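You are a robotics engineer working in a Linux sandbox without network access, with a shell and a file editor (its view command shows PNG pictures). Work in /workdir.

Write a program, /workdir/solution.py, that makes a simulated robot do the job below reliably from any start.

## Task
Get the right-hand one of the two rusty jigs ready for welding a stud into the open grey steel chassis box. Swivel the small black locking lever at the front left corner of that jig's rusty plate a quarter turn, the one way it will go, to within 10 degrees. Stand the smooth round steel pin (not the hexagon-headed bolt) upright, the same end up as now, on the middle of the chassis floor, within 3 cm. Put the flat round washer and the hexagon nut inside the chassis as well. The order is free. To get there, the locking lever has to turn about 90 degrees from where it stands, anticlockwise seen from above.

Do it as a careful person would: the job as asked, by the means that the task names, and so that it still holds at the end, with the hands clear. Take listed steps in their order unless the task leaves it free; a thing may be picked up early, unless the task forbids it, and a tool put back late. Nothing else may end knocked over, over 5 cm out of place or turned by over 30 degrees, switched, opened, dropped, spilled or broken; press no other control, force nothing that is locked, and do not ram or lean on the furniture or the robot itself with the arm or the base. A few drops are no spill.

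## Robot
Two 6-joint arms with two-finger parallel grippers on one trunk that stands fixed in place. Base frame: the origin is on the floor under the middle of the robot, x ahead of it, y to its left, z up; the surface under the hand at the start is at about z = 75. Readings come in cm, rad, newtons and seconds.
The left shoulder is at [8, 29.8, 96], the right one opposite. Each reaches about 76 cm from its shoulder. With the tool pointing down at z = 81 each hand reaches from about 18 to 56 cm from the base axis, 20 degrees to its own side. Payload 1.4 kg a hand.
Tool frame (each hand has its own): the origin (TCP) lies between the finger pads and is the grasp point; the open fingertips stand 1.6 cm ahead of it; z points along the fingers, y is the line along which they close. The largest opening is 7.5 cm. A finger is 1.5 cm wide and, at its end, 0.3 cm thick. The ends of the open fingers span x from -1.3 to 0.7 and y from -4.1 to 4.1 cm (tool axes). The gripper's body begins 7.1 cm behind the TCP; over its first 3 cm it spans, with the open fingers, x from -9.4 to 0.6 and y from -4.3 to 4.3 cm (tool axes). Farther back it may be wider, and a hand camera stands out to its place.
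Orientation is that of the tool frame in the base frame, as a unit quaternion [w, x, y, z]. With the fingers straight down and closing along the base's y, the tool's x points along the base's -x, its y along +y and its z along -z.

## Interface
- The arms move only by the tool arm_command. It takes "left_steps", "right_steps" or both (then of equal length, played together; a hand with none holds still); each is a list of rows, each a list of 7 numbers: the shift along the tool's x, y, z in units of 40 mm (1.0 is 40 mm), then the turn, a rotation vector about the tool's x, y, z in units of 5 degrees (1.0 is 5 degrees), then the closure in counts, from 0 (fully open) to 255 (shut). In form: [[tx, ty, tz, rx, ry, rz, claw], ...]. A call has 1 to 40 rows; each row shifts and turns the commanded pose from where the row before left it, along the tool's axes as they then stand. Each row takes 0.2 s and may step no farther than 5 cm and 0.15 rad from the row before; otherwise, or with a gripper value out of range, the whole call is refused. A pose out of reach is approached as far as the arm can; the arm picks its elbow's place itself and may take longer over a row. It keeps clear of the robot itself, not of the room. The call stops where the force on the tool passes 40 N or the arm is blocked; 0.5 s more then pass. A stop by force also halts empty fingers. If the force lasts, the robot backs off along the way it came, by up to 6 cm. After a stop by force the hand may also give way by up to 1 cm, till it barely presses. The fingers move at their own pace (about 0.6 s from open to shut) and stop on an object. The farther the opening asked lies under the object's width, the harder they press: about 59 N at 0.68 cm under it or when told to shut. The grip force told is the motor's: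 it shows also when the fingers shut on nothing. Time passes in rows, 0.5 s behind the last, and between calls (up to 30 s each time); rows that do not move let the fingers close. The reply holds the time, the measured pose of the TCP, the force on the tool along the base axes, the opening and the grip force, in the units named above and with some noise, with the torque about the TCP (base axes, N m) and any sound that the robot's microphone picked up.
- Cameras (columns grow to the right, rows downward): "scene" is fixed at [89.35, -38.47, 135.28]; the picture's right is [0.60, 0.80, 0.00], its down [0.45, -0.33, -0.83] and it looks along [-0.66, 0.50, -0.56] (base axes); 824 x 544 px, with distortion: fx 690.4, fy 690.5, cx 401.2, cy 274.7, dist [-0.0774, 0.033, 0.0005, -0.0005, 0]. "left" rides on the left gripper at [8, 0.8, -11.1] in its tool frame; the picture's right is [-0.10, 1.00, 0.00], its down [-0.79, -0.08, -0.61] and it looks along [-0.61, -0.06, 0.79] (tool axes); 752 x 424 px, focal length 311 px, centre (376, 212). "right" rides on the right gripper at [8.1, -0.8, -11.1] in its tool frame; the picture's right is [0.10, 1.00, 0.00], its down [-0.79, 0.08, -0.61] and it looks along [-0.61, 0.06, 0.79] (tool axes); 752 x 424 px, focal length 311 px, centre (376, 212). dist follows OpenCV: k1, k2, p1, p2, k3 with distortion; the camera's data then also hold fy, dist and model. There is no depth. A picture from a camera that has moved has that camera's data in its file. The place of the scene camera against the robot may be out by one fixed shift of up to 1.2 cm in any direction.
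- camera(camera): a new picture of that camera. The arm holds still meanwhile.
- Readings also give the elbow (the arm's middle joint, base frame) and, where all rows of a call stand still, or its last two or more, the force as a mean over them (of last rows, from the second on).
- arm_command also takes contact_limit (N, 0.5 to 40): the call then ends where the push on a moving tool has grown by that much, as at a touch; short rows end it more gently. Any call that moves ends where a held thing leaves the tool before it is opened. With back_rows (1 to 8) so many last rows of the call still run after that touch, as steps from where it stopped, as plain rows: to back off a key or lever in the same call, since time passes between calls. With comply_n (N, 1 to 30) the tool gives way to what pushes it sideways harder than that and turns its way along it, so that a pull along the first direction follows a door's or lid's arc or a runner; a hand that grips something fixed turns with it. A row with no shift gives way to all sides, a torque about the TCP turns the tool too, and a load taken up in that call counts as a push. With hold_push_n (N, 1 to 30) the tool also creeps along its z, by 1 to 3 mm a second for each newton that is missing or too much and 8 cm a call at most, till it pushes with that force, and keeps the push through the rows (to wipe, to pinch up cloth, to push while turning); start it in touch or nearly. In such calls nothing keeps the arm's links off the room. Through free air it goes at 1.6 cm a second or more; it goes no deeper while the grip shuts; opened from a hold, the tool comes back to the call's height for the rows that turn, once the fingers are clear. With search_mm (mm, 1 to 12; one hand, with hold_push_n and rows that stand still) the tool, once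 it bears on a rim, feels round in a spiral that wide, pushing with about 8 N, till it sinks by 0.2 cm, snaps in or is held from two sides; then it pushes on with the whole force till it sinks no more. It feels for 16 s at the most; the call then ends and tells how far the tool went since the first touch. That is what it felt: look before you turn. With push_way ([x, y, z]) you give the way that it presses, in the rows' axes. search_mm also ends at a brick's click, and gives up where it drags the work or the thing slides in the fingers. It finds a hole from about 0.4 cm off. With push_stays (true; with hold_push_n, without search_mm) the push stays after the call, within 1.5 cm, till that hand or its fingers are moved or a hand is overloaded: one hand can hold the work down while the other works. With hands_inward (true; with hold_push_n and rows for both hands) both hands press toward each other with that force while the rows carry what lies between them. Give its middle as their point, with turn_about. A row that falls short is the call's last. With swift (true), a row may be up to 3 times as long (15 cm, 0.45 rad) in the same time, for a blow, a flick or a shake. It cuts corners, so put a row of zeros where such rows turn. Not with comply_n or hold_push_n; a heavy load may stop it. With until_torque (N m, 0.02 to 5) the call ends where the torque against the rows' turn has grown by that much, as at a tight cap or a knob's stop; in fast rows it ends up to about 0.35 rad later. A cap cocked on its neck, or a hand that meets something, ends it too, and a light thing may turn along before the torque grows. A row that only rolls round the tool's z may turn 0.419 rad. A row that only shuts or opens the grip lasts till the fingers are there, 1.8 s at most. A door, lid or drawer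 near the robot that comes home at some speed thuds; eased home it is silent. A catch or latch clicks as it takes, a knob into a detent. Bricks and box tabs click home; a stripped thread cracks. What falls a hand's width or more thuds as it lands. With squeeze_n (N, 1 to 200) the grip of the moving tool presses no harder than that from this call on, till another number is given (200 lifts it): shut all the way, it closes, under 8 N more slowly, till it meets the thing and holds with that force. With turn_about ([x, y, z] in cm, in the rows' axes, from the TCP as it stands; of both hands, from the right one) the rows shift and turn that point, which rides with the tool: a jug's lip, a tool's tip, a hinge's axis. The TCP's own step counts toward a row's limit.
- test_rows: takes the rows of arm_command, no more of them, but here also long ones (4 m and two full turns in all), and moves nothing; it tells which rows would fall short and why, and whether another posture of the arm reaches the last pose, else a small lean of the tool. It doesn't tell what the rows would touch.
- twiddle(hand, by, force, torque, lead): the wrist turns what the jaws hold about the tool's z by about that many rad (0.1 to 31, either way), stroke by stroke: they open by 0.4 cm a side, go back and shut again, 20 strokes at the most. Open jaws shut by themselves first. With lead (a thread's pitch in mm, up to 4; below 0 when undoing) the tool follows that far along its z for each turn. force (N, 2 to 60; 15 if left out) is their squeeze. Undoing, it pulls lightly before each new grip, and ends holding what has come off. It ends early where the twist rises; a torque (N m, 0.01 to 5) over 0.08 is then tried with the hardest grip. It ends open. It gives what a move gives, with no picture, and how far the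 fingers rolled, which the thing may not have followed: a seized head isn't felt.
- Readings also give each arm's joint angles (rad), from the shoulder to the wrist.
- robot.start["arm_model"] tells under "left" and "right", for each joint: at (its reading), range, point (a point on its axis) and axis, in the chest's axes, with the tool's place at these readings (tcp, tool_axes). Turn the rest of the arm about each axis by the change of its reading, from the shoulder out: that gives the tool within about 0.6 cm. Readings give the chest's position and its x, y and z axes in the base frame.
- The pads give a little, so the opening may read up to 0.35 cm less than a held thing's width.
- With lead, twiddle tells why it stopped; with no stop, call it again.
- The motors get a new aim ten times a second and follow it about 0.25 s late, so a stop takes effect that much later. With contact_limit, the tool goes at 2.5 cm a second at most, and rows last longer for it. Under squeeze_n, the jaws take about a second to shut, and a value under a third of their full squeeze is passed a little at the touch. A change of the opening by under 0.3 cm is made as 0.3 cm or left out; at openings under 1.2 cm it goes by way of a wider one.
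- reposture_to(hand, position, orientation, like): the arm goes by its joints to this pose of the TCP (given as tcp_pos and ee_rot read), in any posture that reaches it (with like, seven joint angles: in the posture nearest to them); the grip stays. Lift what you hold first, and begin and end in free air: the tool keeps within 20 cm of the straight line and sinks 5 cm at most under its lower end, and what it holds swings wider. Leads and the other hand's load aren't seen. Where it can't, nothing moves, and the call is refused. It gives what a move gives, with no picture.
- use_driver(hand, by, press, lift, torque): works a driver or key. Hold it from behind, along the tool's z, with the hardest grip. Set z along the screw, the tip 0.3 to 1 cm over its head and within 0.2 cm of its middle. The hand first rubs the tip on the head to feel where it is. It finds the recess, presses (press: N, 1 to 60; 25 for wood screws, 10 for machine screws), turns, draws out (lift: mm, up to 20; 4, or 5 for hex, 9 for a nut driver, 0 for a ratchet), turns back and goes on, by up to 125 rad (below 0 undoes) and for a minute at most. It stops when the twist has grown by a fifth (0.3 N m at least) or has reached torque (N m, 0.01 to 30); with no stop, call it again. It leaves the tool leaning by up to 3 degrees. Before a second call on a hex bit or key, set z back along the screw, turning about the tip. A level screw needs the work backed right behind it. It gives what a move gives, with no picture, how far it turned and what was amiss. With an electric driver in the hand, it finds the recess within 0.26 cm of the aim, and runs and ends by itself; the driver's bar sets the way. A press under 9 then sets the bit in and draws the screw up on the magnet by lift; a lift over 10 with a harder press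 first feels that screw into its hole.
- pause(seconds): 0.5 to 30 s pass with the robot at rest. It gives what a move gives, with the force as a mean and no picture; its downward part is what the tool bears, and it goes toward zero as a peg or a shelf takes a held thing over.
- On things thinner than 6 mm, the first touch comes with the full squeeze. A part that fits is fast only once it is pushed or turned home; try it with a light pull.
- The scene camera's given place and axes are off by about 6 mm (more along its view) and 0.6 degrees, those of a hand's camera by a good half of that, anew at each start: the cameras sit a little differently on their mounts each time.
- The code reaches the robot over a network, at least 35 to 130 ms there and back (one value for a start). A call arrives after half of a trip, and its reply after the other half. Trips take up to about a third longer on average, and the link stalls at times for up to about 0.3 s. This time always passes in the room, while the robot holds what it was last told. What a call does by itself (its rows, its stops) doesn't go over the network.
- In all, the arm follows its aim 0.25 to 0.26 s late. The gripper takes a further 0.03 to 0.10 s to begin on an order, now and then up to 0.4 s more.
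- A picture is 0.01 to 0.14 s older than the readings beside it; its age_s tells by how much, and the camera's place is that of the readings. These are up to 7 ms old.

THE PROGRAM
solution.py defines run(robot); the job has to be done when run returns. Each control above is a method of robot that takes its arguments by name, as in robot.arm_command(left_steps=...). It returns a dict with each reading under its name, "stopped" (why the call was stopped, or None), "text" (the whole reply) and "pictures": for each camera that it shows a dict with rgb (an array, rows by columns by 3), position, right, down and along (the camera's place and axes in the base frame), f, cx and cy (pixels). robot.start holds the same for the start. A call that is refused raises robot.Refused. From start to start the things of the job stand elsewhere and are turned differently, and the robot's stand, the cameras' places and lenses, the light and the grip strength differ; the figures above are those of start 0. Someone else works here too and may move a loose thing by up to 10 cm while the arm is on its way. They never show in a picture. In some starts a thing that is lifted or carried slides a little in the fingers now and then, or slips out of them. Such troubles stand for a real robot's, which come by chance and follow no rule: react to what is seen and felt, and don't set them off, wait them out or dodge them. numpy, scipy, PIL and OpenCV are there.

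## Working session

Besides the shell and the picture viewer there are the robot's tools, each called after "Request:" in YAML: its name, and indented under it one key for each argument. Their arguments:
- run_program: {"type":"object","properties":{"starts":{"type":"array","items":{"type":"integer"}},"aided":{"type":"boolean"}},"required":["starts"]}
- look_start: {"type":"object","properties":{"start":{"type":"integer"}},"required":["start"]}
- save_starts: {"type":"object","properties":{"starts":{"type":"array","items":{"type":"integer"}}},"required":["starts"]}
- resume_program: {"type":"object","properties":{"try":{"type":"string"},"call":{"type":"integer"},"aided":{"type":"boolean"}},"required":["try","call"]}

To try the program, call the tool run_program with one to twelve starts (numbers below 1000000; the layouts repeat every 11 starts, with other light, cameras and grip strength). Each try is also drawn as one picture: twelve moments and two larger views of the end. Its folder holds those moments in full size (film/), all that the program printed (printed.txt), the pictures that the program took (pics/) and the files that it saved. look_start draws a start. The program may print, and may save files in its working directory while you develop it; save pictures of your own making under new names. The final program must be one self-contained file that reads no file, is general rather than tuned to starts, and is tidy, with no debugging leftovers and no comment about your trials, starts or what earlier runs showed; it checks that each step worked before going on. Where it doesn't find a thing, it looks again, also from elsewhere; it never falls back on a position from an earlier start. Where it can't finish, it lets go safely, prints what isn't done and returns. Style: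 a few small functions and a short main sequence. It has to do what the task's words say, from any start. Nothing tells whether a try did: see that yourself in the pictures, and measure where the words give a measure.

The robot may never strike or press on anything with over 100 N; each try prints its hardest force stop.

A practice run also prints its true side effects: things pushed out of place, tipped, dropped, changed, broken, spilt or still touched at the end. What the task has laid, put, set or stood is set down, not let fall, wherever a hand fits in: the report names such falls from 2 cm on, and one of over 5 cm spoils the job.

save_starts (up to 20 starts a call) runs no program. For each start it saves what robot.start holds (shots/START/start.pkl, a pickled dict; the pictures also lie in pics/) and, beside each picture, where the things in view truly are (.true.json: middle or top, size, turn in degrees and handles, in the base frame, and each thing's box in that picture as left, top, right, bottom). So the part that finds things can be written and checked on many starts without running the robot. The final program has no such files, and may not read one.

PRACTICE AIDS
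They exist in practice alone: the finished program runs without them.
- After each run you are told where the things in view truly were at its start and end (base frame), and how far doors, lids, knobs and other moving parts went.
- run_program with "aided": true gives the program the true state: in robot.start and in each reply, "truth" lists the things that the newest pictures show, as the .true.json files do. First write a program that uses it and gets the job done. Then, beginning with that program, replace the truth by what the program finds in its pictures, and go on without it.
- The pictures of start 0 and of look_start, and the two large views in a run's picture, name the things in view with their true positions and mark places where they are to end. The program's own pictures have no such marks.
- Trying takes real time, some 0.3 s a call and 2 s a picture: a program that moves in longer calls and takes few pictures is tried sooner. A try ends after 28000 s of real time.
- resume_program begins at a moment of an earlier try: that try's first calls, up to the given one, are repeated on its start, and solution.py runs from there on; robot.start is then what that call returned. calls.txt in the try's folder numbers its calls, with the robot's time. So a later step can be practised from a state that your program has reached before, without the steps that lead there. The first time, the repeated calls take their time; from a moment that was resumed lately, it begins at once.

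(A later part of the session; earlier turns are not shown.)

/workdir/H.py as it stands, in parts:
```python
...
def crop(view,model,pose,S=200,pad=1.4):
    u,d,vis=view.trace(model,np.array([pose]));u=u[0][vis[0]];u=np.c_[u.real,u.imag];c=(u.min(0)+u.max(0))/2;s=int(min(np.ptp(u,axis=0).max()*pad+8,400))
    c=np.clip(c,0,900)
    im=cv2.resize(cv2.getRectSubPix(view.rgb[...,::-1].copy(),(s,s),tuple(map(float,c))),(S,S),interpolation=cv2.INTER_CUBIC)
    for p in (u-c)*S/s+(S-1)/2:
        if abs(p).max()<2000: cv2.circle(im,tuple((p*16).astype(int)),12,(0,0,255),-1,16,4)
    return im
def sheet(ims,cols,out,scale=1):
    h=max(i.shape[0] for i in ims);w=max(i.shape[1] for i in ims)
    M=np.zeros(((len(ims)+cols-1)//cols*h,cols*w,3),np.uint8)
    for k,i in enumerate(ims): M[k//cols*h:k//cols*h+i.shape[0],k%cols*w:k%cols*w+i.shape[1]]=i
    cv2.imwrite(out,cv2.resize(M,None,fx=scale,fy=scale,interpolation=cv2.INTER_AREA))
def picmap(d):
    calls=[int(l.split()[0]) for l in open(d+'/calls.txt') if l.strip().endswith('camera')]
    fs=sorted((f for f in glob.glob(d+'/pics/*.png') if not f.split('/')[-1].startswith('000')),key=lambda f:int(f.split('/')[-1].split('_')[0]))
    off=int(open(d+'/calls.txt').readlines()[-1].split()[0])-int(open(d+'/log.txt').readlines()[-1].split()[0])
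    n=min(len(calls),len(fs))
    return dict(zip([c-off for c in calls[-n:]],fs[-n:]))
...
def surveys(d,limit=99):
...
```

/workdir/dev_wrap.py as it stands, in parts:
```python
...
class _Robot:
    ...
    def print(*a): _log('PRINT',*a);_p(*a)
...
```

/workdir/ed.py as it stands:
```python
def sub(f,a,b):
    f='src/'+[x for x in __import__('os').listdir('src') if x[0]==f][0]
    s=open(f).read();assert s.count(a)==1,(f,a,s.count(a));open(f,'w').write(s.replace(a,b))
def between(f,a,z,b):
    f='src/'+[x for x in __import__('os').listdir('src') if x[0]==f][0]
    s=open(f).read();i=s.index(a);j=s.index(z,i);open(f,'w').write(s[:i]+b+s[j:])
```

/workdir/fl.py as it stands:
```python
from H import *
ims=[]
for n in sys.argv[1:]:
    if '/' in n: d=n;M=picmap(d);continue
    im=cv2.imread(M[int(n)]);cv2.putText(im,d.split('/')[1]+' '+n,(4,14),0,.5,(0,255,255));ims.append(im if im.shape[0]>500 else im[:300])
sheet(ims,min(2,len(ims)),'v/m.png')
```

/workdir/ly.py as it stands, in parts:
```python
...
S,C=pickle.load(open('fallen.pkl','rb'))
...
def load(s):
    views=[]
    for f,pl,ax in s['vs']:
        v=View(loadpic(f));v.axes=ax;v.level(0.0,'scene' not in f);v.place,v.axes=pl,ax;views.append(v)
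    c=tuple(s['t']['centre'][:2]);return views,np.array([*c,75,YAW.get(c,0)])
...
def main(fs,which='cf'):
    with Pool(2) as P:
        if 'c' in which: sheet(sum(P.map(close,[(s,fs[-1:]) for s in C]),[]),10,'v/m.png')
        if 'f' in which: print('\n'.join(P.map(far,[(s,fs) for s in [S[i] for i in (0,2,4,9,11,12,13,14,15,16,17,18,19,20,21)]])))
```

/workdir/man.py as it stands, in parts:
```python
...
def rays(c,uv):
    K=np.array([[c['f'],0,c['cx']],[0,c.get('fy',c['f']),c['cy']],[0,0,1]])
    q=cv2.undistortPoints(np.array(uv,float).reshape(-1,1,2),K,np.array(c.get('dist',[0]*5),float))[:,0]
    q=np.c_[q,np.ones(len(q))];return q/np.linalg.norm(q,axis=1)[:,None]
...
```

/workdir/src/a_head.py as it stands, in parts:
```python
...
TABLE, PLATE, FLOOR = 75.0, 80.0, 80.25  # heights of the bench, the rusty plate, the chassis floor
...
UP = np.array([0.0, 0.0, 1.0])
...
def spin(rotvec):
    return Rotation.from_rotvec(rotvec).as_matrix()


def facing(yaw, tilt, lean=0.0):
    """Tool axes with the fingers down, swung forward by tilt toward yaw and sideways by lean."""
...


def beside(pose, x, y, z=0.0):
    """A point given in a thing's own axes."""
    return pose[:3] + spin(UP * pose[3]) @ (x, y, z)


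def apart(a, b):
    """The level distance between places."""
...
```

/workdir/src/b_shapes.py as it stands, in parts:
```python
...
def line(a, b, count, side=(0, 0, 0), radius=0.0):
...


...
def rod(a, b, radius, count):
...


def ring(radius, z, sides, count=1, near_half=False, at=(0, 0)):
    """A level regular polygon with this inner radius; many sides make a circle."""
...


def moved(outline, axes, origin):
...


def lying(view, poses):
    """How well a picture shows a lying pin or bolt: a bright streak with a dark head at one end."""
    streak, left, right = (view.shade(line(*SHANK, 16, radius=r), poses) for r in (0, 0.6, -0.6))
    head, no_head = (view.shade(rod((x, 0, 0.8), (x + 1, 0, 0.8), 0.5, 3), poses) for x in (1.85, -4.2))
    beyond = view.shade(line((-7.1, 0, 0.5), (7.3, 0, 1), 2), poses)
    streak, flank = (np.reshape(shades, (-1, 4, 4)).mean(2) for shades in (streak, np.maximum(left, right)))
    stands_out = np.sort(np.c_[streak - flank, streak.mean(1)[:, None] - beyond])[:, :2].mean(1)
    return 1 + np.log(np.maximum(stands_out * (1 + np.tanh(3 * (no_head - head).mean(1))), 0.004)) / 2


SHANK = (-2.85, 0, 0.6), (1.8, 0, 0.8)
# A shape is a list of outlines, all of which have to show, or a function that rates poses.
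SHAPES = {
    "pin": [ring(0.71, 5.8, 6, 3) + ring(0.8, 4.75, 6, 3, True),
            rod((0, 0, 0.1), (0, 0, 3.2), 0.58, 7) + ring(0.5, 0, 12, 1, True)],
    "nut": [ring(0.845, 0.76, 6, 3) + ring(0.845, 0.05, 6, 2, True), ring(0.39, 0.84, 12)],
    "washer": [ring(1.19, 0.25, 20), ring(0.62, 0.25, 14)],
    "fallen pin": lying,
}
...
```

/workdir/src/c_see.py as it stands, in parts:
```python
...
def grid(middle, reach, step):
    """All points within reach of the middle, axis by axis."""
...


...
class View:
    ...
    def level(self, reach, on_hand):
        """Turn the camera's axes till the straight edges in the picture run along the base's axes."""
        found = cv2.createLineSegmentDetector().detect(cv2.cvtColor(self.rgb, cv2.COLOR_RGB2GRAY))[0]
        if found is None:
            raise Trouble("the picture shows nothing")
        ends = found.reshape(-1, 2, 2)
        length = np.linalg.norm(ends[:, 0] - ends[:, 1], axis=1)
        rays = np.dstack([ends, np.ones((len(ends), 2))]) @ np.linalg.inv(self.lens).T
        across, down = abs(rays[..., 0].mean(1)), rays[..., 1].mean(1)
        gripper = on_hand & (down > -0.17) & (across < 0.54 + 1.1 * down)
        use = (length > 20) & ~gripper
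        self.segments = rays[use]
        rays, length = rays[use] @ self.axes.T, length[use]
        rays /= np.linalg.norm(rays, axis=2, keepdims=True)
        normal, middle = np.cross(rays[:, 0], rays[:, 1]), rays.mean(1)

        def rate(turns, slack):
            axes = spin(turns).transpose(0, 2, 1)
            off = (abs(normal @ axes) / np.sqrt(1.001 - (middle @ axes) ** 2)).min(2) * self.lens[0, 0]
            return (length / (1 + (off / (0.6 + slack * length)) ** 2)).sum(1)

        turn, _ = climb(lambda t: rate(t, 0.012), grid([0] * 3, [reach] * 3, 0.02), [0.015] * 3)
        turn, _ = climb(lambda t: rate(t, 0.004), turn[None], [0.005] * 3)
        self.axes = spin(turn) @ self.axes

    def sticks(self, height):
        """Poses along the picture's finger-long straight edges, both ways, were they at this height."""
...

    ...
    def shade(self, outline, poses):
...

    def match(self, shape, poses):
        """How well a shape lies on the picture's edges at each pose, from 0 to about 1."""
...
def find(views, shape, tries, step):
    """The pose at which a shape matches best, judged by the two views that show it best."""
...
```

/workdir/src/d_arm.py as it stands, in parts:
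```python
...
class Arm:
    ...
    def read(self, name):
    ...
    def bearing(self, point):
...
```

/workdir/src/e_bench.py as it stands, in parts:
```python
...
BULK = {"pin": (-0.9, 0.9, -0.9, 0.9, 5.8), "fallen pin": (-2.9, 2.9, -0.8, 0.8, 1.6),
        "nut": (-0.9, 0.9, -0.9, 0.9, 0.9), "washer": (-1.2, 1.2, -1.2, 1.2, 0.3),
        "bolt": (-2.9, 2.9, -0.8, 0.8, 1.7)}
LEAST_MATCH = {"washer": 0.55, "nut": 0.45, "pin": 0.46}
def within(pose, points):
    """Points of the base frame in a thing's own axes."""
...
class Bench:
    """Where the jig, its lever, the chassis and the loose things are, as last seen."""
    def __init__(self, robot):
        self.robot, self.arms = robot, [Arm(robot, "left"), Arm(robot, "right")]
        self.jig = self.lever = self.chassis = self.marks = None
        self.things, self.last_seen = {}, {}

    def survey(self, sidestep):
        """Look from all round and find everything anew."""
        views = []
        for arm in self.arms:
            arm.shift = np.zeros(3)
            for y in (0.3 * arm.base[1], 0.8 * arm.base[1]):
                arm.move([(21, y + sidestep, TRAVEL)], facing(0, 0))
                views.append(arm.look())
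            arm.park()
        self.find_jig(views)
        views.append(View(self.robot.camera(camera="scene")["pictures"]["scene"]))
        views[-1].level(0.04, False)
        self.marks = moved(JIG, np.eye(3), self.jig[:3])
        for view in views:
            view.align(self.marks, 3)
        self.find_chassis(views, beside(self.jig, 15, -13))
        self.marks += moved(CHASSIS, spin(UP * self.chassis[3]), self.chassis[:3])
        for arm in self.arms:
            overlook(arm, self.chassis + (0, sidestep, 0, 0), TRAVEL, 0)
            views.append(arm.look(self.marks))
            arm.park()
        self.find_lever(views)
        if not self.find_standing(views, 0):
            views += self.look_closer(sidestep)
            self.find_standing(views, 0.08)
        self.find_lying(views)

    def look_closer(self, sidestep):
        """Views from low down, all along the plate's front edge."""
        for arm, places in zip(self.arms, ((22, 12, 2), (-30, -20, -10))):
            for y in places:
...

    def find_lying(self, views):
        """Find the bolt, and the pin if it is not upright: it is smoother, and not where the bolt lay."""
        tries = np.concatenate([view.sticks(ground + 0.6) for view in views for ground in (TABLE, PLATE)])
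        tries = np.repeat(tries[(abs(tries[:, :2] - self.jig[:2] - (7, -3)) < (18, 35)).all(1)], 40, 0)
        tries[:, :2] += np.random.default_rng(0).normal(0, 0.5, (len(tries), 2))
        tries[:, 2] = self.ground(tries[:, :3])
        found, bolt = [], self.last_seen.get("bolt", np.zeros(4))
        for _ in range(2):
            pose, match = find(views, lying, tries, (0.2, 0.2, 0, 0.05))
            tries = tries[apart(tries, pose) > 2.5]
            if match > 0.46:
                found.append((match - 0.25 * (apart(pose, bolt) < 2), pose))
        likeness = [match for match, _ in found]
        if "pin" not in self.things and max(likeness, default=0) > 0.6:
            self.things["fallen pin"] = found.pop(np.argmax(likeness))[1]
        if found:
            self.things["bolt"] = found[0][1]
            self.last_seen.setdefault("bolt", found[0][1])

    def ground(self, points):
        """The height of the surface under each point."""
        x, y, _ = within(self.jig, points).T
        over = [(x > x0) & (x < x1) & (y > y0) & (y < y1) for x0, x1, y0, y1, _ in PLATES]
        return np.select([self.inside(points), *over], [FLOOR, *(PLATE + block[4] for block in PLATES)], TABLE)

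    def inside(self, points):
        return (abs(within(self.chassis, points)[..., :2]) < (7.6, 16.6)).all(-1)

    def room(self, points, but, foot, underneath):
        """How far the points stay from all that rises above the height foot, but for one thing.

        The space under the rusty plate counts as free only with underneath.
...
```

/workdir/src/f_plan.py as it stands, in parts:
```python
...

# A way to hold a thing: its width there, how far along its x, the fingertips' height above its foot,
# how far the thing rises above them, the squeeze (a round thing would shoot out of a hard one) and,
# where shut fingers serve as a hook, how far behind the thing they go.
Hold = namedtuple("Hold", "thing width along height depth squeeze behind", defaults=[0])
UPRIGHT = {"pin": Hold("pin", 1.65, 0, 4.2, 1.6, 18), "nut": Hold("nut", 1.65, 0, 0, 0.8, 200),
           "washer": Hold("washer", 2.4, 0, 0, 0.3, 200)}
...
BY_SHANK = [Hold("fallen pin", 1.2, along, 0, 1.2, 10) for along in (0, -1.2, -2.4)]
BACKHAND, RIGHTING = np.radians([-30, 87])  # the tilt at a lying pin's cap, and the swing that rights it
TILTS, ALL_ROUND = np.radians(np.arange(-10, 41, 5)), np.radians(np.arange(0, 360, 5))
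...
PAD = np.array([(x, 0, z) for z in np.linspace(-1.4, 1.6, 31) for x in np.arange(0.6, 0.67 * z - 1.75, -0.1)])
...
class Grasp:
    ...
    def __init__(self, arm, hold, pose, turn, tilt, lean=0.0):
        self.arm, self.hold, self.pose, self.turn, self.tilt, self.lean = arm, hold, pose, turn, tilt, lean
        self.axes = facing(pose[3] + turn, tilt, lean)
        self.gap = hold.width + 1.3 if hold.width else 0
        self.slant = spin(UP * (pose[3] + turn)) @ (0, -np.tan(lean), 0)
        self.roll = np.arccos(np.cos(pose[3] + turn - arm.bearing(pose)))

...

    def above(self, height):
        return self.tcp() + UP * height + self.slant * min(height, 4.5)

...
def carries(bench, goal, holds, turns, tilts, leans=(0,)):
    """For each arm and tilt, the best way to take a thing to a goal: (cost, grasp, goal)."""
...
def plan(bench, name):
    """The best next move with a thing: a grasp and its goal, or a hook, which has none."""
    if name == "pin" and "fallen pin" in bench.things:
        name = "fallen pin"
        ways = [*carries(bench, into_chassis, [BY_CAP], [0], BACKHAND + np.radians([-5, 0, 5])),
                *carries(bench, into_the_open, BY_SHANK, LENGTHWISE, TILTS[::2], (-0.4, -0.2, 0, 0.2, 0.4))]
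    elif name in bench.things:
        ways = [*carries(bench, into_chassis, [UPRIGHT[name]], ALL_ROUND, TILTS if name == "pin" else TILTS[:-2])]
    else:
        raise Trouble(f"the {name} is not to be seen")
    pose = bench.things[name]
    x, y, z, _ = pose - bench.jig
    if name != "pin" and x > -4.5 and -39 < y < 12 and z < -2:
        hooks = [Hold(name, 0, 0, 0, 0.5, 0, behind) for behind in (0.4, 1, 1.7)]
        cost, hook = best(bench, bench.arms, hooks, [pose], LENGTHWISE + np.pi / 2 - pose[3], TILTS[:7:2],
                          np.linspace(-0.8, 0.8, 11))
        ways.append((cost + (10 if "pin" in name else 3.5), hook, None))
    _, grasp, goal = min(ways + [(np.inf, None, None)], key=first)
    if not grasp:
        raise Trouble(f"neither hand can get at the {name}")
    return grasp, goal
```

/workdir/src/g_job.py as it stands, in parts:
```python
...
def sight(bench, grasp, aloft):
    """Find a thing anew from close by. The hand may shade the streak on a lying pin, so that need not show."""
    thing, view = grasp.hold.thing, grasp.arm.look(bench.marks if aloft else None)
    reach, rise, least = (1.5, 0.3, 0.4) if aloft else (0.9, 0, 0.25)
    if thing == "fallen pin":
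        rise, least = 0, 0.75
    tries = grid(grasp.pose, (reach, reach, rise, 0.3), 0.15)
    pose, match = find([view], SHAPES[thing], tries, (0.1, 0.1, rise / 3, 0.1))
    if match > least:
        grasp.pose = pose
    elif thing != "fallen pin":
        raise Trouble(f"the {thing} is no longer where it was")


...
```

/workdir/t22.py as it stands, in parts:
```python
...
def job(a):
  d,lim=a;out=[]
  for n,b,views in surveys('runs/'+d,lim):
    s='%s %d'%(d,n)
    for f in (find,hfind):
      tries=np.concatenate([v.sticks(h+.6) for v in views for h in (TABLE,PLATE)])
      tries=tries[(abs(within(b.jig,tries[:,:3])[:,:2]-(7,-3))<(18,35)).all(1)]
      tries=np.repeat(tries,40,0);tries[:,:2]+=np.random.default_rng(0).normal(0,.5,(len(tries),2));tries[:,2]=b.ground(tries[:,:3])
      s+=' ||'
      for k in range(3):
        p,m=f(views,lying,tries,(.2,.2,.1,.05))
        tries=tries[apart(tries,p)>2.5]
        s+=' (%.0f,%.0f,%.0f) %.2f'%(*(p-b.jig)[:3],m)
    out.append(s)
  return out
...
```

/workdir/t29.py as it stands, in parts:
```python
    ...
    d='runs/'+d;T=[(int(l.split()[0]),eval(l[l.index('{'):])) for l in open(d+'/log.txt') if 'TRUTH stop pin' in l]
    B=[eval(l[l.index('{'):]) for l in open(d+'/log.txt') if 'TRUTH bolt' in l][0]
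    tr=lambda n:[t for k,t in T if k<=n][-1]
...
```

View /workdir/v/m.png

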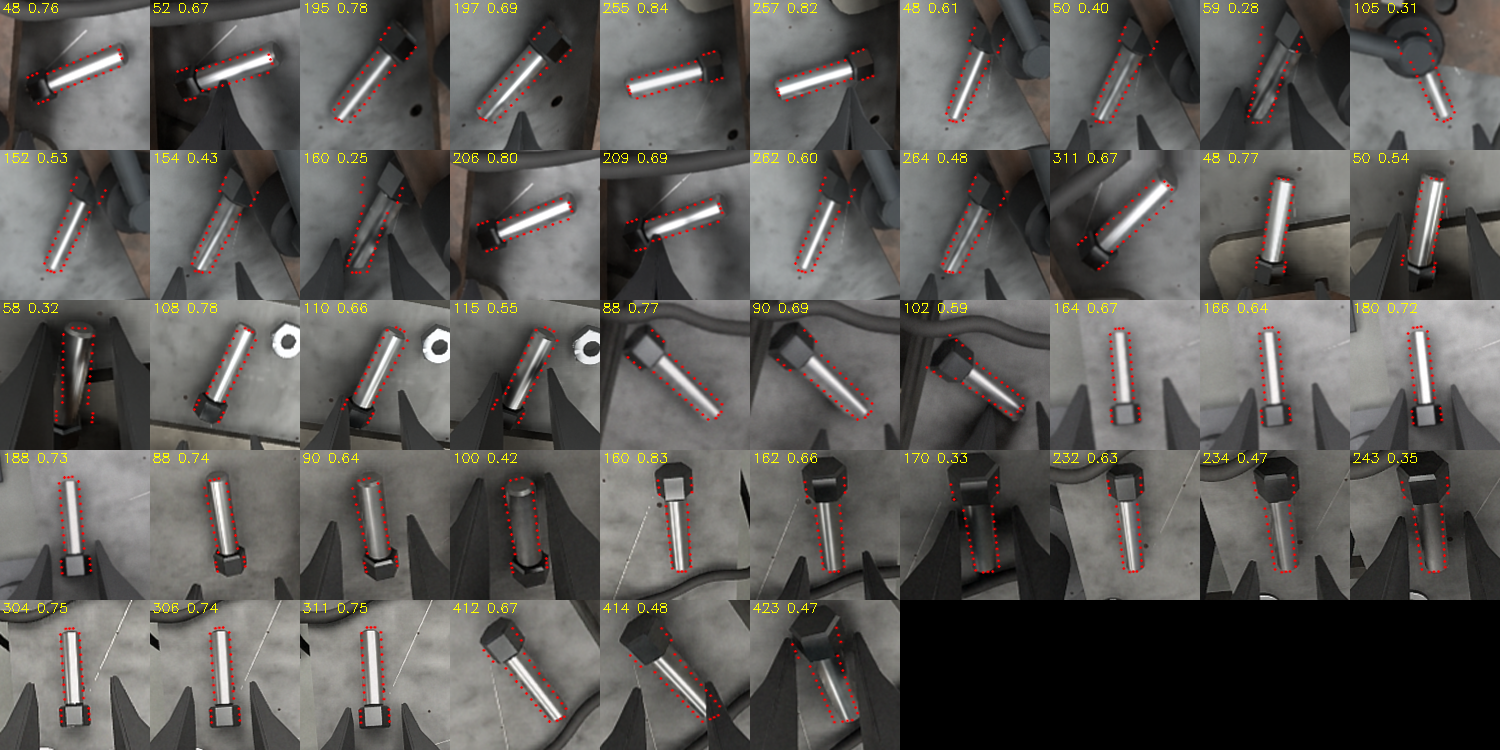

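```bash
cd /workdir; cat > t31.py <<'E'
from ly import *
ENDS=[line((-2.9,-.3,.75),(-2.9,.3,.75),3)+line((1.85,-.4,1.15),(1.85,.4,1.15),4), rod((1.9,0,.8),(2.9,0,.8),.9,3)+line((2.9,-.7,1),(2.9,.7,1),4)+line((1.85,-1.5,.8),(1.85,1.5,.8),2)]
def parts(view,poses,k):
    streak, left, right = (view.shade(line(*SHANK, 32, radius=r), poses) for r in (0, 0.6, -0.6))
    beyond = view.shade(line((-6.8, 0, 0.5), (7.2, 0, 1), 2), poses)
    quarters = (streak - np.maximum(left, right)).reshape(-1, 4, 8).mean(2)
    return np.maximum(np.sort(np.c_[quarters, streak.mean(1)[:, None] - beyond])[:, :2].mean(1)-k*abs(np.diff(streak)).mean(1),0.005)
def ly4(view, poses):
    head, no_head = (view.shade(rod((x, 0, 0.8), (x + 1, 0, 0.8), 0.65, 3), poses).mean(1) for x in (1.85, -4.2))
    return np.cbrt(2*parts(view,poses,2)*np.maximum(1.2-head/(no_head+.02),0.05)*(0.3+view.match(ENDS,poses)))
def ly5(view, poses):
    head, no_head = (view.shade(rod((x, 0, 0.8), (x + 1, 0, 0.8), 0.65, 3), poses).mean(1) for x in (1.85, -3.9))
    return np.cbrt(2*parts(view,poses,3)*np.maximum(1.2-head/(no_head+.02),0.05)*(0.2+view.match(ENDS,poses)))
def ly6(view, poses):
    head, no_head = (view.shade(rod((x, 0, 0.8), (x + 1, 0, 0.8), 0.65, 3), poses).mean(1) for x in (1.85, -4.2))
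    return 1+np.log(3*parts(view,poses,2.5)*np.maximum(1.2-head/(no_head+.02),0.05)*(0.3+view.match(ENDS,poses)))/4
if __name__=='__main__': main([ly4,ly5,ly6])
E
time python3 t31.py
```

```text
022_start109  43 | 0.79 (-0.0 -0.1) flip 0.27 bolt 0.53 else 0.49 | 0.73 (-0.0 -0.1) flip 0.25 bolt 0.46 else 0.40 | 0.91 (-0.0 -0.1) flip 0.11 bolt 0.62 else 0.64
022_start109 143 | 0.81 ( 0.3 -0.1) flip 0.38 bolt 0.58 else 0.51 | 0.74 ( 0.3 -0.1) flip 0.35 bolt 0.50 else 0.46 | 0.93 ( 0.3 -0.1) flip 0.33 bolt 0.68 else 0.58
022_start109 250 | 0.90 ( 0.2  0.1) flip 0.30 bolt 0.53 else 0.45 | 0.85 ( 0.2  0.1) flip 0.27 bolt 0.45 else 0.41 | 1.02 ( 0.2  0.1) flip 0.18 bolt 0.61 else 0.51
023_start109 257 | 0.79 ( 0.0 -0.1) flip 0.28 bolt 0.56 else 0.46 | 0.72 ( 0.0 -0.1) flip 0.25 bolt 0.50 else 0.42 | 0.91 ( 0.0 -0.1) flip 0.14 bolt 0.65 else 0.51
024_start107  43 | 0.72 ( 0.1 -0.2) flip 0.42 bolt 0.56 else 0.51 | 0.65 ( 0.1 -0.2) flip 0.37 bolt 0.48 else 0.46 | 0.85 ( 0.1 -0.2) flip 0.43 bolt 0.65 else 0.59
024_start107 103 | 0.79 ( 0.1  0.0) flip 0.42 bolt 0.55 else 0.53 | 0.73 ( 0.1  0.0) flip 0.39 bolt 0.47 else 0.47 | 0.92 ( 0.1  0.0) flip 0.44 bolt 0.63 else 0.61
029_start1  83 | 0.70 (-0.4  0.3) flip 0.41 bolt 0.48 else 0.38 | 0.64 (-0.2  0.0) flip 0.33 bolt 0.39 else 0.33 | 0.81 (-0.4  0.2) flip 0.41 bolt 0.52 else 0.23
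029_start1 159 | 0.63 ( 0.1 -0.1) flip 0.36 bolt 0.47 else 0.40 | 0.57 ( 0.1 -0.1) flip 0.29 bolt 0.37 else 0.34 | 0.74 ( 0.1 -0.1) flip 0.30 bolt 0.50 else 0.41
029_start6  83 | 0.73 ( 0.6  0.0) flip 0.41 bolt 0.53 else 0.47 | 0.65 ( 0.5  0.0) flip 0.31 bolt 0.46 else 0.42 | 0.84 ( 0.5  0.0) flip 0.41 bolt 0.62 else 0.59
029_start6 155 | 0.65 ( 0.2  0.2) flip 0.43 bolt 0.56 else 0.46 | 0.62 ( 0.2  0.2) flip 0.36 bolt 0.48 else 0.41 | 0.77 ( 0.2  0.2) flip 0.46 bolt 0.65 else 0.58
029_start6 227 | 0.70 (-0.1  0.0) flip 0.44 bolt 0.58 else 0.42 | 0.62 (-0.1  0.0) flip 0.36 bolt 0.51 else 0.37 | 0.82 (-0.1  0.0) flip 0.45 bolt 0.69 else 0.44
029_start6 299 | 0.68 (-0.3  0.1) flip 0.40 bolt 0.55 else 0.46 | 0.65 (-0.3  0.1) flip 0.33 bolt 0.48 else 0.46 | 0.81 (-0.3  0.1) flip 0.39 bolt 0.65 else 0.62
029_start6 407 | 0.66 (-0.0  0.1) flip 0.45 bolt 0.55 else 0.51 | 0.60 ( 0.2  0.0) flip 0.39 bolt 0.48 else 0.43 | 0.77 (-0.0  0.1) flip 0.48 bolt 0.63 else 0.53
029_start6 466 | 0.64 ( 0.0  0.2) flip 0.47 bolt 0.52 else 0.44 | 0.59 ( 0.0  0.2) flip 0.38 bolt 0.44 else 0.39 | 0.75 ( 0.1  0.4) flip 0.50 bolt 0.60 else 0.46
029_start0  83 | 0.33 ( 0.1 -0.8) flip 0.25 bolt 0.50 else 0.58 | 0.25 ( 0.1 -0.8) flip 0.21 bolt 0.43 else 0.40 | 0.20 ( 0.2 -0.9) flip -0.01 bolt 0.56 else 0.50
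real	5m5.455s
user	9m31.105s
sys	0m1.663s
```

View /workdir/v/m.png

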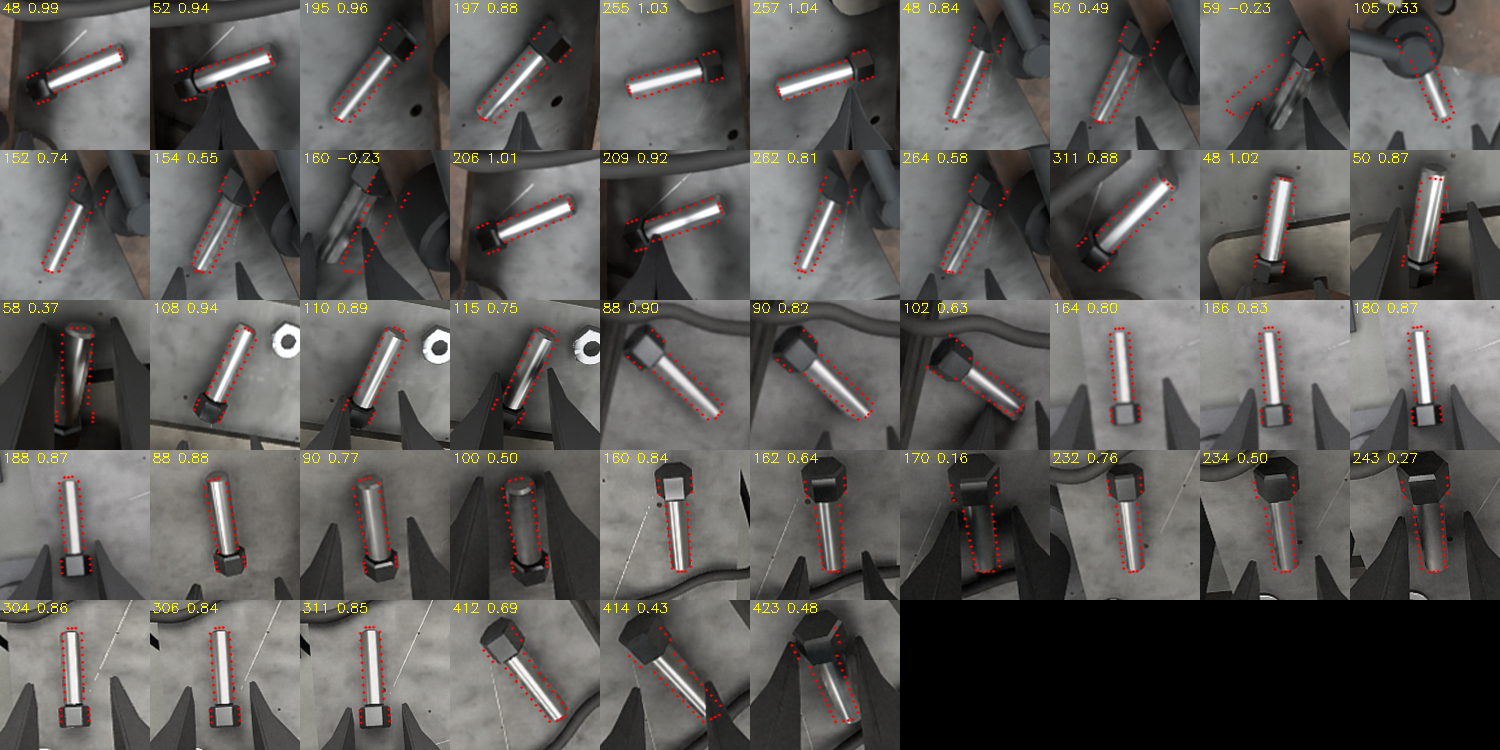

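```bash
cd /workdir; python3 - <<'E'
from ed import *
between('b','def lying(','# A shape is','''def streak(view, poses):
    """How far a lying shank's highlight stands out at its weakest places, and how uneven it is."""
    middle, left, right = (view.shade(line((-2.85, 0, 0.6), (1.8, 0, 0.8), 32, radius=radius), poses)
                           for radius in (0, 0.6, -0.6))
    quarters = (middle - np.maximum(left, right)).reshape(-1, 4, 8).mean(2)
    ends = middle.mean(1)[:, None] - view.shade(line((-6.8, 0, 0.5), (7.2, 0, 1), 2), poses)
    return np.sort(np.c_[quarters, ends])[:, :2].mean(1), abs(np.diff(middle)).mean(1)


def bolt(view, poses):
    return 1 + np.log(np.maximum(streak(view, poses)[0], 0.005)) / 4


def fallen_pin(view, poses):
    """An even streak, without the bolt's threads, that ends at a dark cap."""
    bright, uneven = streak(view, poses)
    cap, bare = (view.shade(rod((x, 0, 0.8), (x + 1, 0, 0.8), 0.65, 3), poses).mean(1) for x in (1.85, -4.2))
    signs = 3 * bright - 7.5 * uneven, 1.2 - cap / (bare + 0.02), 0.3 + view.match(PIN_ENDS, poses)
    return 1 + np.log(np.maximum(signs, 0.02)).sum(0) / 4


PIN_ENDS = [line((-2.9, -0.3, 0.75), (-2.9, 0.3, 0.75), 3) + line((1.85, -0.4, 1.15), (1.85, 0.4, 1.15), 4),
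            rod((1.9, 0, 0.8), (2.9, 0, 0.8), 0.9, 3) + line((2.9, -0.7, 1), (2.9, 0.7, 1), 4)
            + line((1.85, -1.5, 0.8), (1.85, 1.5, 0.8), 2)]
''')
sub('b','"fallen pin": lying,','"fallen pin": fallen_pin,\n    "bolt": bolt,')
sub('c','''        use = (length > 20) & ~gripper
        self.segments = rays[use]
''','''        self.segments, use = rays[~gripper], (length > 20) & ~gripper
''')
E
cat > t32.py <<'E'
from H import *
from multiprocessing import Pool
def job(d):
  B=np.array([eval(l[l.index('{'):]) for l in open('runs/'+d+'/log.txt') if 'TRUTH bolt' in l][0]['centre']);out=[]
  for n,b,views in surveys('runs/'+d,2):
    s='%s %d'%(d,n);t0=time.time()
    tries=np.concatenate([v.sticks(h+.6) for v in views for h in (TABLE,PLATE)])
    tries=tries[(abs(within(b.jig,tries[:,:3])[:,:2]-(7,-3))<(18,35)).all(1)]
    tries=tries[abs(tries[:,2]-b.ground(tries[:,:3]))<2]
    tries=np.repeat(tries,40,0);tries[:,:2]+=np.random.default_rng(0).normal(0,.5,(len(tries),2));tries[:,2]=b.ground(tries[:,:3])
    s+=' n%d near%d'%(len(tries),(apart(tries,B)<1.5).sum())
    for k in range(2):
        p,m=find(views,bolt,tries,(.2,.2,0,.05))
        tries=tries[apart(tries,p)>3.5]
        s+=' %s %.2f'%('BOLT' if apart(p,B)<2 else '(%.0f,%.0f,%.0f)'%(*(p-b.jig)[:3],),m)
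    out.append(s+' %.0fs'%(time.time()-t0))
  return ' || '.join(out)
if __name__=='__main__':
  with Pool(2) as P:
    print('\n'.join(P.map(job,[d[5:] for d in sorted(glob.glob('runs/018*')+glob.glob('runs/029*'))])))
E
python3 t32.py; python3 fl.py runs/029_start0 50 52 57 69 71 80
```

```text
018_start101 23 n27760 near764 BOLT 0.79 (15,31,0) 0.54 3s || 018_start101 74 n26880 near818 BOLT 0.80 (16,32,0) 0.61 3s
018_start107 23 n27200 near574 BOLT 0.78 (14,-31,0) 0.60 3s || 018_start107 75 n27360 near655 BOLT 0.79 (21,-34,0) 0.29 3s
018_start109 23 n29280 near552 BOLT 0.79 (13,-25,0) 0.66 4s || 018_start109 72 n25840 near831 BOLT 0.79 (15,31,0) 0.57 3s
018_start110 23 n22800 near637 BOLT 0.74 (17,4,0) 0.58 2s || 018_start110 80 n22480 near851 BOLT 0.75 (19,3,0) 0.70 3s
018_start111 23 n25200 near559 BOLT 0.80 (11,8,0) 0.69 3s || 018_start111 74 n21840 near472 BOLT 0.81 (15,31,0) 0.54 2s
018_start112 23 n24720 near845 BOLT 0.80 (7,-1,0) 0.49 3s || 018_start112 64 n25040 near797 BOLT 0.80 (11,7,0) 0.62 3s
029_start0 25 n28800 near679 BOLT 0.76 (-2,5,-4) 0.57 3s || 029_start0 65 n26960 near764 BOLT 0.75 (-2,5,-4) 0.59 3s
029_start1 25 n24080 near783 BOLT 0.78 (15,31,0) 0.60 3s || 029_start1 65 n26400 near806 BOLT 0.79 (-8,-10,-5) 0.77 3s
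029_start2 25 n24000 near882 BOLT 0.78 (16,32,0) 0.34 3s || 029_start2 66 n22080 near716 BOLT 0.78 (4,-31,0) 0.25 3s
029_start6 25 n27040 near638 BOLT 0.79 (16,32,0) 0.57 3s || 029_start6 65 n24320 near498 (-6,-2,-5) 0.80 BOLT 0.78 3s
```

View /workdir/v/m.png

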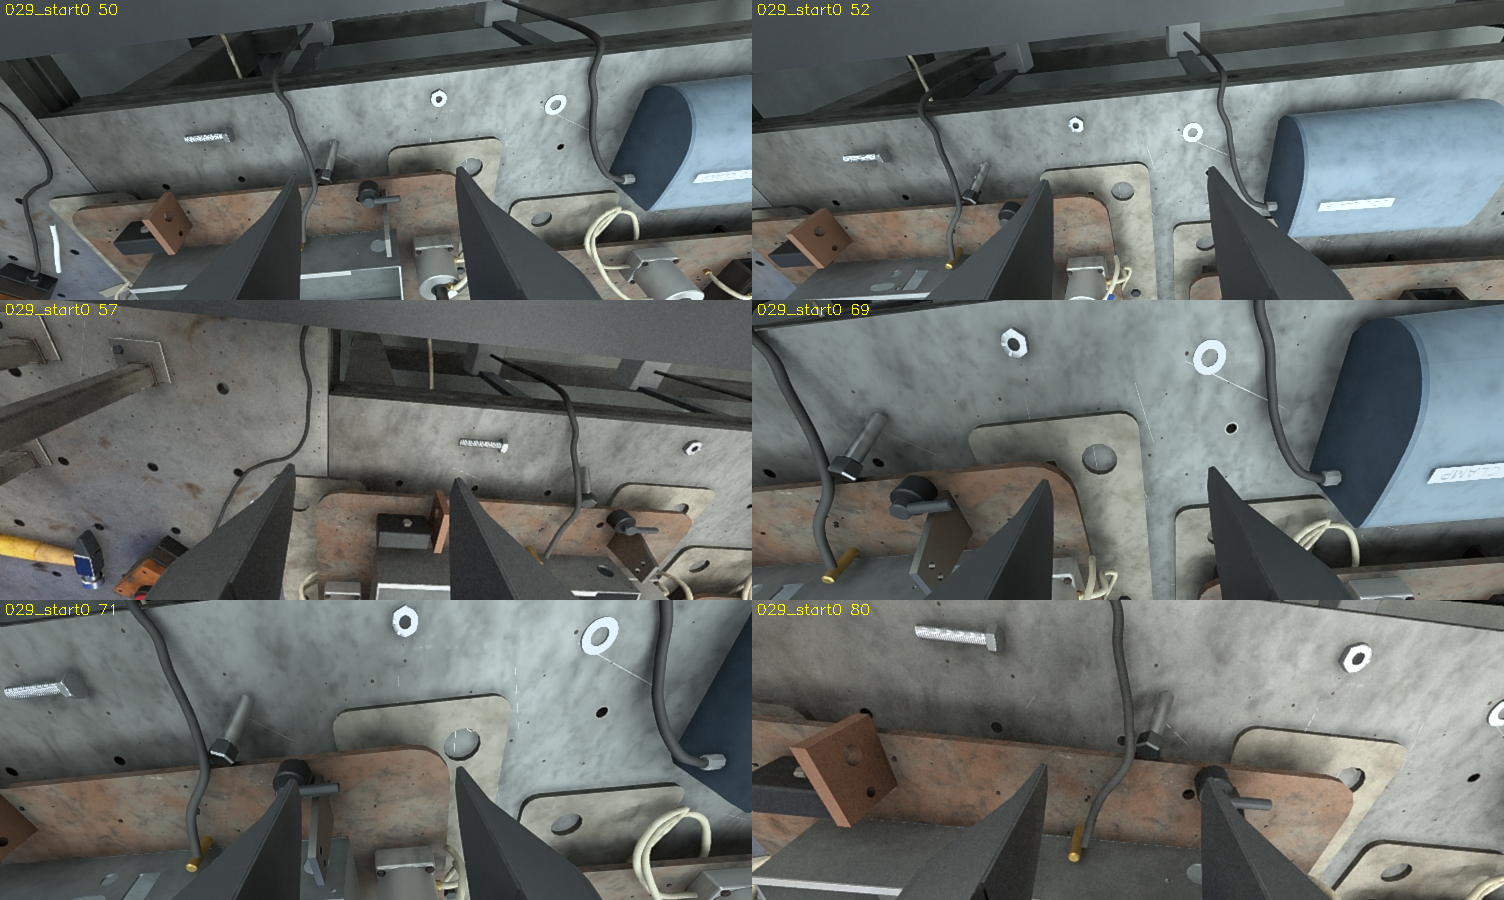

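```bash
cd /workdir; cat > t33.py <<'E'
from ly import *
def leaning(p,tw):
    A=spin((0,p,0))@spin(UP*(tw or 0));o=(0,0,.5*np.sin(p))
    if tw is None: base=[ring(0.74,5.8,16)+ring(0.84,4.75,16,1,True)+rod((0,0,4.8),(0,0,5.7),.86,2),rod((0,0,0.1),(0,0,4),0.58,8)+ring(0.5,0,12,1,True)]
    else: base=SHAPES['pin']
    return [moved(x,A,o) for x in base]
def job(i):
    s=S[i];views,t=load(s);b=Bench.__new__(Bench);b.jig=s['lv']*(1,1,1,0);b.chassis=s['ch'];o='%s %d'%(s['d'],s['n']);ims=[]
    for tw in (None,0,np.pi/6):
        R=[];t0=time.time()
        for d in (16,22,28,34,40):
            p=np.radians(d);tries=grid(b.jig+(-1.8,-12,-5,0),(.3,24,0,.9),.3)
            tries[:,0]-=5.3*np.sin(p)*np.cos(tries[:,3])
            q,m=find(views,leaning(p,tw),tries,(.15,.15,.03,.15));R.append((m,d,q))
        m,d,q=max(R,key=first);o+='\n   %s best %d %s %.0fs'%(np.array([r[0] for r in R]),d,q,time.time()-t0)
        if tw is None:
            sh=leaning(np.radians(d),tw)
            for v in sorted(views,key=lambda v:-v.match(sh,q[None])[0])[:2]: ims.append(crop(v,sum(sh,[]),q,180))
    return o,ims
if __name__=='__main__':
    with Pool(2) as P: R=P.map(job,(21,22,23,24,25,26,0,11,14,16))
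    print('\n'.join(r[0] for r in R));sheet(sum((r[1] for r in R),[]),8,'v/m.png')
E
python3 t33.py
```

```text
runs/029_start0 83
   [0.38 0.44 0.52 0.45 0.4 ] best 28 [30.03  9.03 75.03 -0.53] 3s
   [0.42 0.45 0.5  0.45 0.41] best 28 [30.71  9.78 75.08 -0.91] 3s
   [0.45 0.47 0.55 0.44 0.43] best 28 [30.06  9.07 74.94 -0.53] 3s
runs/029_start0 124
   [0.37 0.43 0.51 0.46 0.41] best 28 [30.28  9.5  74.99 -0.61] 3s
   [0.4  0.47 0.5  0.5  0.43] best 28 [30.11  9.24 74.91 -0.52] 3s
   [0.41 0.48 0.52 0.47 0.47] best 28 [30.15  9.31 75.   -0.54] 3s
runs/029_start0 165
   [0.4  0.44 0.53 0.41 0.39] best 28 [30.02  8.56 74.99 -0.53] 3s
   [0.38 0.49 0.51 0.44 0.41] best 28 [30.06  8.68 75.07 -0.57] 2s
   [0.47 0.43 0.59 0.45 0.42] best 28 [30.01  8.5  75.05 -0.53] 3s
runs/029_start0 206
   [0.39 0.42 0.53 0.45 0.42] best 28 [30.02  8.58 75.04 -0.53] 3s
   [0.37 0.47 0.5  0.48 0.44] best 28 [29.98  8.66 74.96 -0.53] 2s
   [0.43 0.44 0.58 0.45 0.45] best 28 [30.03  8.55 75.07 -0.53] 3s
runs/029_start0 247
   [0.4  0.46 0.51 0.44 0.41] best 28 [30.07  8.99 74.93 -0.53] 3s
   [0.42 0.5  0.48 0.47 0.44] best 22 [30.99  9.11 74.98 -0.92] 3s
   [0.46 0.53 0.56 0.46 0.44] best 28 [30.01  8.86 75.   -0.5 ] 3s
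runs/029_start0 288
   [0.4  0.44 0.52 0.48 0.43] best 28 [30.11  9.11 75.05 -0.56] 3s
   [0.45 0.49 0.49 0.5  0.44] best 34 [29.75  9.5  75.05 -0.61] 3s
   [0.45 0.49 0.56 0.48 0.45] best 28 [30.06  9.09 75.01 -0.53] 3s
runs/022_start109 43
   [0.28 0.3  0.32 0.35 0.31] best 34 [24.68  1.44 74.96 -0.52] 3s
   [0.27 0.32 0.31 0.36 0.34] best 34 [25.27  4.12 75.02 -0.34] 3s
   [0.27 0.29 0.32 0.32 0.31] best 34 [24.8   1.39 74.98 -0.34] 3s
runs/024_start107 43
   [0.3  0.26 0.27 0.29 0.3 ] best 40 [29.44 20.4  74.94 -0.19] 4s
   [0.26 0.28 0.26 0.31 0.32] best 40 [29.5  20.05 74.9   0.05] 3s
   [0.31 0.27 0.28 0.31 0.34] best 40 [30.03 19.16 74.93 -0.04] 3s
runs/029_start1 159
   [0.27 0.29 0.28 0.29 0.28] best 34 [30.53 -0.18 74.98  0.67] 3s
   [0.29 0.26 0.3  0.3  0.3 ] best 34 [31.26 17.77 74.97  1.01] 2s
   [0.28 0.29 0.28 0.32 0.31] best 34 [29.39  2.67 75.04 -0.11] 3s
runs/029_start6 155
   [0.28 0.25 0.31 0.32 0.31] best 34 [ 30.32 -13.86  74.98   0.23] 3s
   [0.3  0.25 0.31 0.31 0.28] best 34 [ 30.25 -13.87  74.91   0.23] 3s
   [0.3  0.29 0.28 0.32 0.31] best 34 [ 30.24 -13.85  74.94   0.25] 2s
```

View /workdir/v/m.png

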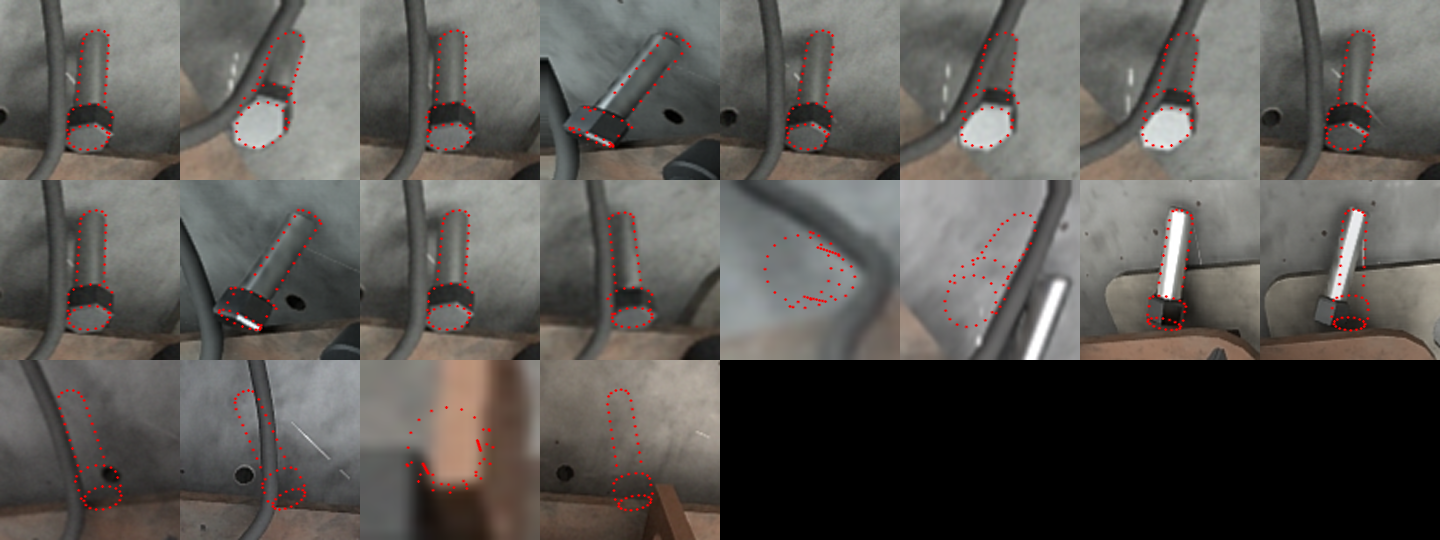

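```bash
cd /workdir; python3 - <<'E'
from ed import *
sub('b','PIN_ENDS = [','''def leaning_pin(pitch):
    cap = ring(0.74, 5.8, 16) + ring(0.84, 4.75, 16, 1, True) + rod((0, 0, 4.8), (0, 0, 5.7), 0.86, 2)
    shank = rod((0, 0, 0.1), (0, 0, 4), 0.58, 8) + ring(0.5, 0, 12, 1, True)
    return [moved(outline, spin((0, pitch, 0)), UP * np.sin(pitch) / 2) for outline in (cap, shank)]


PIN_ENDS = [''')
sub('c','''            return (length / (1 + (off / (0.6 + slack * length)) ** 2)).sum(1)
''','''            return (length / (1 + (off / (0.6 + slack * length)) ** 2)).sum(1) - 15000 * (turns ** 2).sum(1)
''')
sub('e','''        "bolt": (-2.9, 2.9, -0.8, 0.8, 1.7)}''','''        "bolt": (-2.9, 2.9, -0.8, 0.8, 1.7), "leaning pin": (-0.6, 4, -0.9, 0.9, 6)}''')
sub('e','self.jig = self.lever = self.chassis = self.marks = None','self.jig = self.lever = self.chassis = self.marks = self.pitch = None')
sub('e','''        self.find_lying(views)

''','''        self.find_lying(views)
        if not any("pin" in name for name in self.things):
            self.find_leaning(views)

''')
between('e','    def find_lying','    def ground','''    def find_lying(self, views):
        """Find the bolt, and the pin if it has fallen over; where the bolt first lay, the pin is doubted."""
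        tries = np.concatenate([view.sticks(ground + 0.6) for view in views for ground in (TABLE, PLATE)])
        tries = tries[abs(tries[:, 2] - self.ground(tries[:, :3])) < 2]
        tries = np.repeat(tries[(abs(tries[:, :2] - self.jig[:2] - (7, -3)) < (18, 35)).all(1)], 40, 0)
        tries[:, 2] = self.ground(tries[:, :3])
        tries[:, :2] += np.random.default_rng(0).normal(0, 0.5, (len(tries), 2))
        step = (0.2, 0.2, 0, 0.05)
        if "pin" not in self.things:
            elsewhere = apart(tries, self.last_seen.get("bolt", np.zeros(2))) > 2.5
            for where, least in ((tries, 0.8), (tries[elsewhere], 0.68)):
                pose, match = find(views, fallen_pin, where, step)
                if match > least:
                    self.things["fallen pin"], tries = pose, tries[apart(tries, pose) > 2.5]
                    break
        pose, match = find(views, bolt, tries, step)
        if match > 0.71:
            self.things["bolt"] = pose
            self.last_seen.setdefault("bolt", pose)

    def find_leaning(self, views):
        """Find the pin if it leans on the plate's front edge."""
        least = 0.43
        for pitch in np.radians(range(16, 41, 4)):
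            tries = grid(self.jig + (-1.8, -12, TABLE - PLATE, 0), (0.3, 24, 0, 0.9), 0.3)
            tries[:, 0] -= 5.3 * np.sin(pitch) * np.cos(tries[:, 3])
            pose, match = find(views, leaning_pin(pitch), tries, (0.15, 0.15, 0.03, 0.15))
            if match > least:
                self.things["leaning pin"], self.pitch, least = pose, pitch, match

''')
sub('b',',\n    "bolt": bolt,',',')
between('f','# A way to hold','UPRIGHT =','''# A way to hold a thing: its width there, how far along its x, the fingertips' height above its foot,
# how far the thing rises above them, the squeeze (a round thing would shoot out of a hard one), how far
# the thing leans and, where shut fingers serve as a hook, how far behind the thing they go.
Hold = namedtuple("Hold", "thing width along height depth squeeze pitch behind", defaults=[0, 0])
''')
sub('f','Hold(name, 0, 0, 0, 0.5, 0, behind)','Hold(name, 0, 0, 0, 0.5, 0, behind=behind)')
sub('f','np.radians([-30, 87])','np.radians([-25, 87])')
sub('f','BACKHAND + np.radians([-5, 0, 5])','BACKHAND + np.radians([-4, 0, 5])')
between('f','        self.axes = facing(pose[3]','    def above','''        self.frame = Rotation.from_euler("ZY", [pose[3], hold.pitch]).as_matrix()
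        self.axes = self.frame @ facing(turn, tilt, lean)
        self.gap = hold.width + 1.3 if hold.width else 0
        way_up = UP - self.axes[:, 1] * self.axes[2, 1]  # along the pads' faces
        self.slant = way_up / way_up[2] - UP
        self.roll = np.arccos(np.cos(pose[3] + turn - arm.bearing(pose)))

    def tcp(self):
        hold, pad = self.hold, PAD @ self.axes.T @ self.frame
        tip = pad[:, 2].min() - abs(np.sin(self.lean)) * (self.gap / 2 + 0.3)
        x, y, _ = pad[pad[:, 2] < tip + hold.depth].mean(0)
        spot = beside(self.pose, *spin((0, hold.pitch, 0)) @ (hold.along, 0, hold.height))
        return spot - self.frame @ (x, y, tip) + (hold.behind, 0, 0)

''')
sub('f','''    elif name in bench.things:
''','''    elif name == "pin" and "leaning pin" in bench.things:
        name = "leaning pin"
        holds = [UPRIGHT["pin"]._replace(thing=name, along=-0.4, height=4.6, pitch=bench.pitch)]
        ways = [*carries(bench, into_chassis, holds, ALL_ROUND, TILTS + 0.2)]
    elif name in bench.things:
''')
sub('f','if name != "pin" and x > -4.5','if BULK[name][4] < 2 and x > -4.5')
sub('g','rise, least = 0, 0.75','rise, least = 0, 0.6')
E
grep -n "def straddle" -A 16 src/g_job.py; python3 - <<'E'
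import glob,re
for f in sorted(glob.glob('/workdir/runs/01[58]*/log.txt')+glob.glob('/workdir/runs/021*/log.txt')):
    L=open(f).read().split('\n');o=[]
    for i,l in enumerate(L):
        if 'sink True' in l:
            for m in L[i+1:i+5]:
                k=re.search(r'find (nut|washer) \[ *(\S+) +(\S+) +(\S+)',m)
                if k: o.append(k[1][0]+k[4])
    print(f[14:-8],*o)
E
```

```text
17:def straddle(bench, grasp):
18-    """Set the fingertips on the ground on both sides of a low thing."""
19-    arm = grasp.arm
20-    for slack in (1, 1.3, 2, 3):
21-        if not arm.sink(grasp.tcp(), grasp.axes, 1.2, grasp.slant):
22-            raise Trouble(f"there is no ground beside the {grasp.hold.thing}")
23-        grasp.pose[2] += arm.pose()[0][2] - grasp.tcp()[2]
24-        sight(bench, grasp, aloft=False)
25-        if (abs((arm.pose()[0] - grasp.tcp()) @ grasp.axes) / slack < (0.15, 0.35, 1)).all():
26-            return
27-        arm.move([grasp.above(1.5)], grasp.axes)
28-    raise Trouble(f"the fingers do not get round the {grasp.hold.thing}")
29-
30-
31-def holding(grasp):
32-    return grasp.arm.gap == 0 and abs(grasp.arm.read("opening") / grasp.hold.width - 1) < 0.2
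33-
015_start100 n75.06 n75.07 n75.06 n75.04 w74.48 w74.49
015_start101 n75.4 n76.51 n75.36 n76.24 n75.37 n75.38 w74.94 n75.36 n75.36 n76.38 n75.35
015_start106 n74.88 n74.86 w74.94
015_start107 n74.89 n74.88 w74.79
015_start108 n74.99 n75. w74.82 w74.8
015_start109 w74.88
018_start101 n75. n74.99 n75.04 n75.01 w74.94
018_start107 n74.96 w74.86
018_start109 n74.91 n74.91 w74.79
018_start110 n74.74 n74.72 w74.8
018_start111 n74.95 n74.94 w74.66 w74.64
018_start112 w75.03 w75.04
021_start112 n74.93
```

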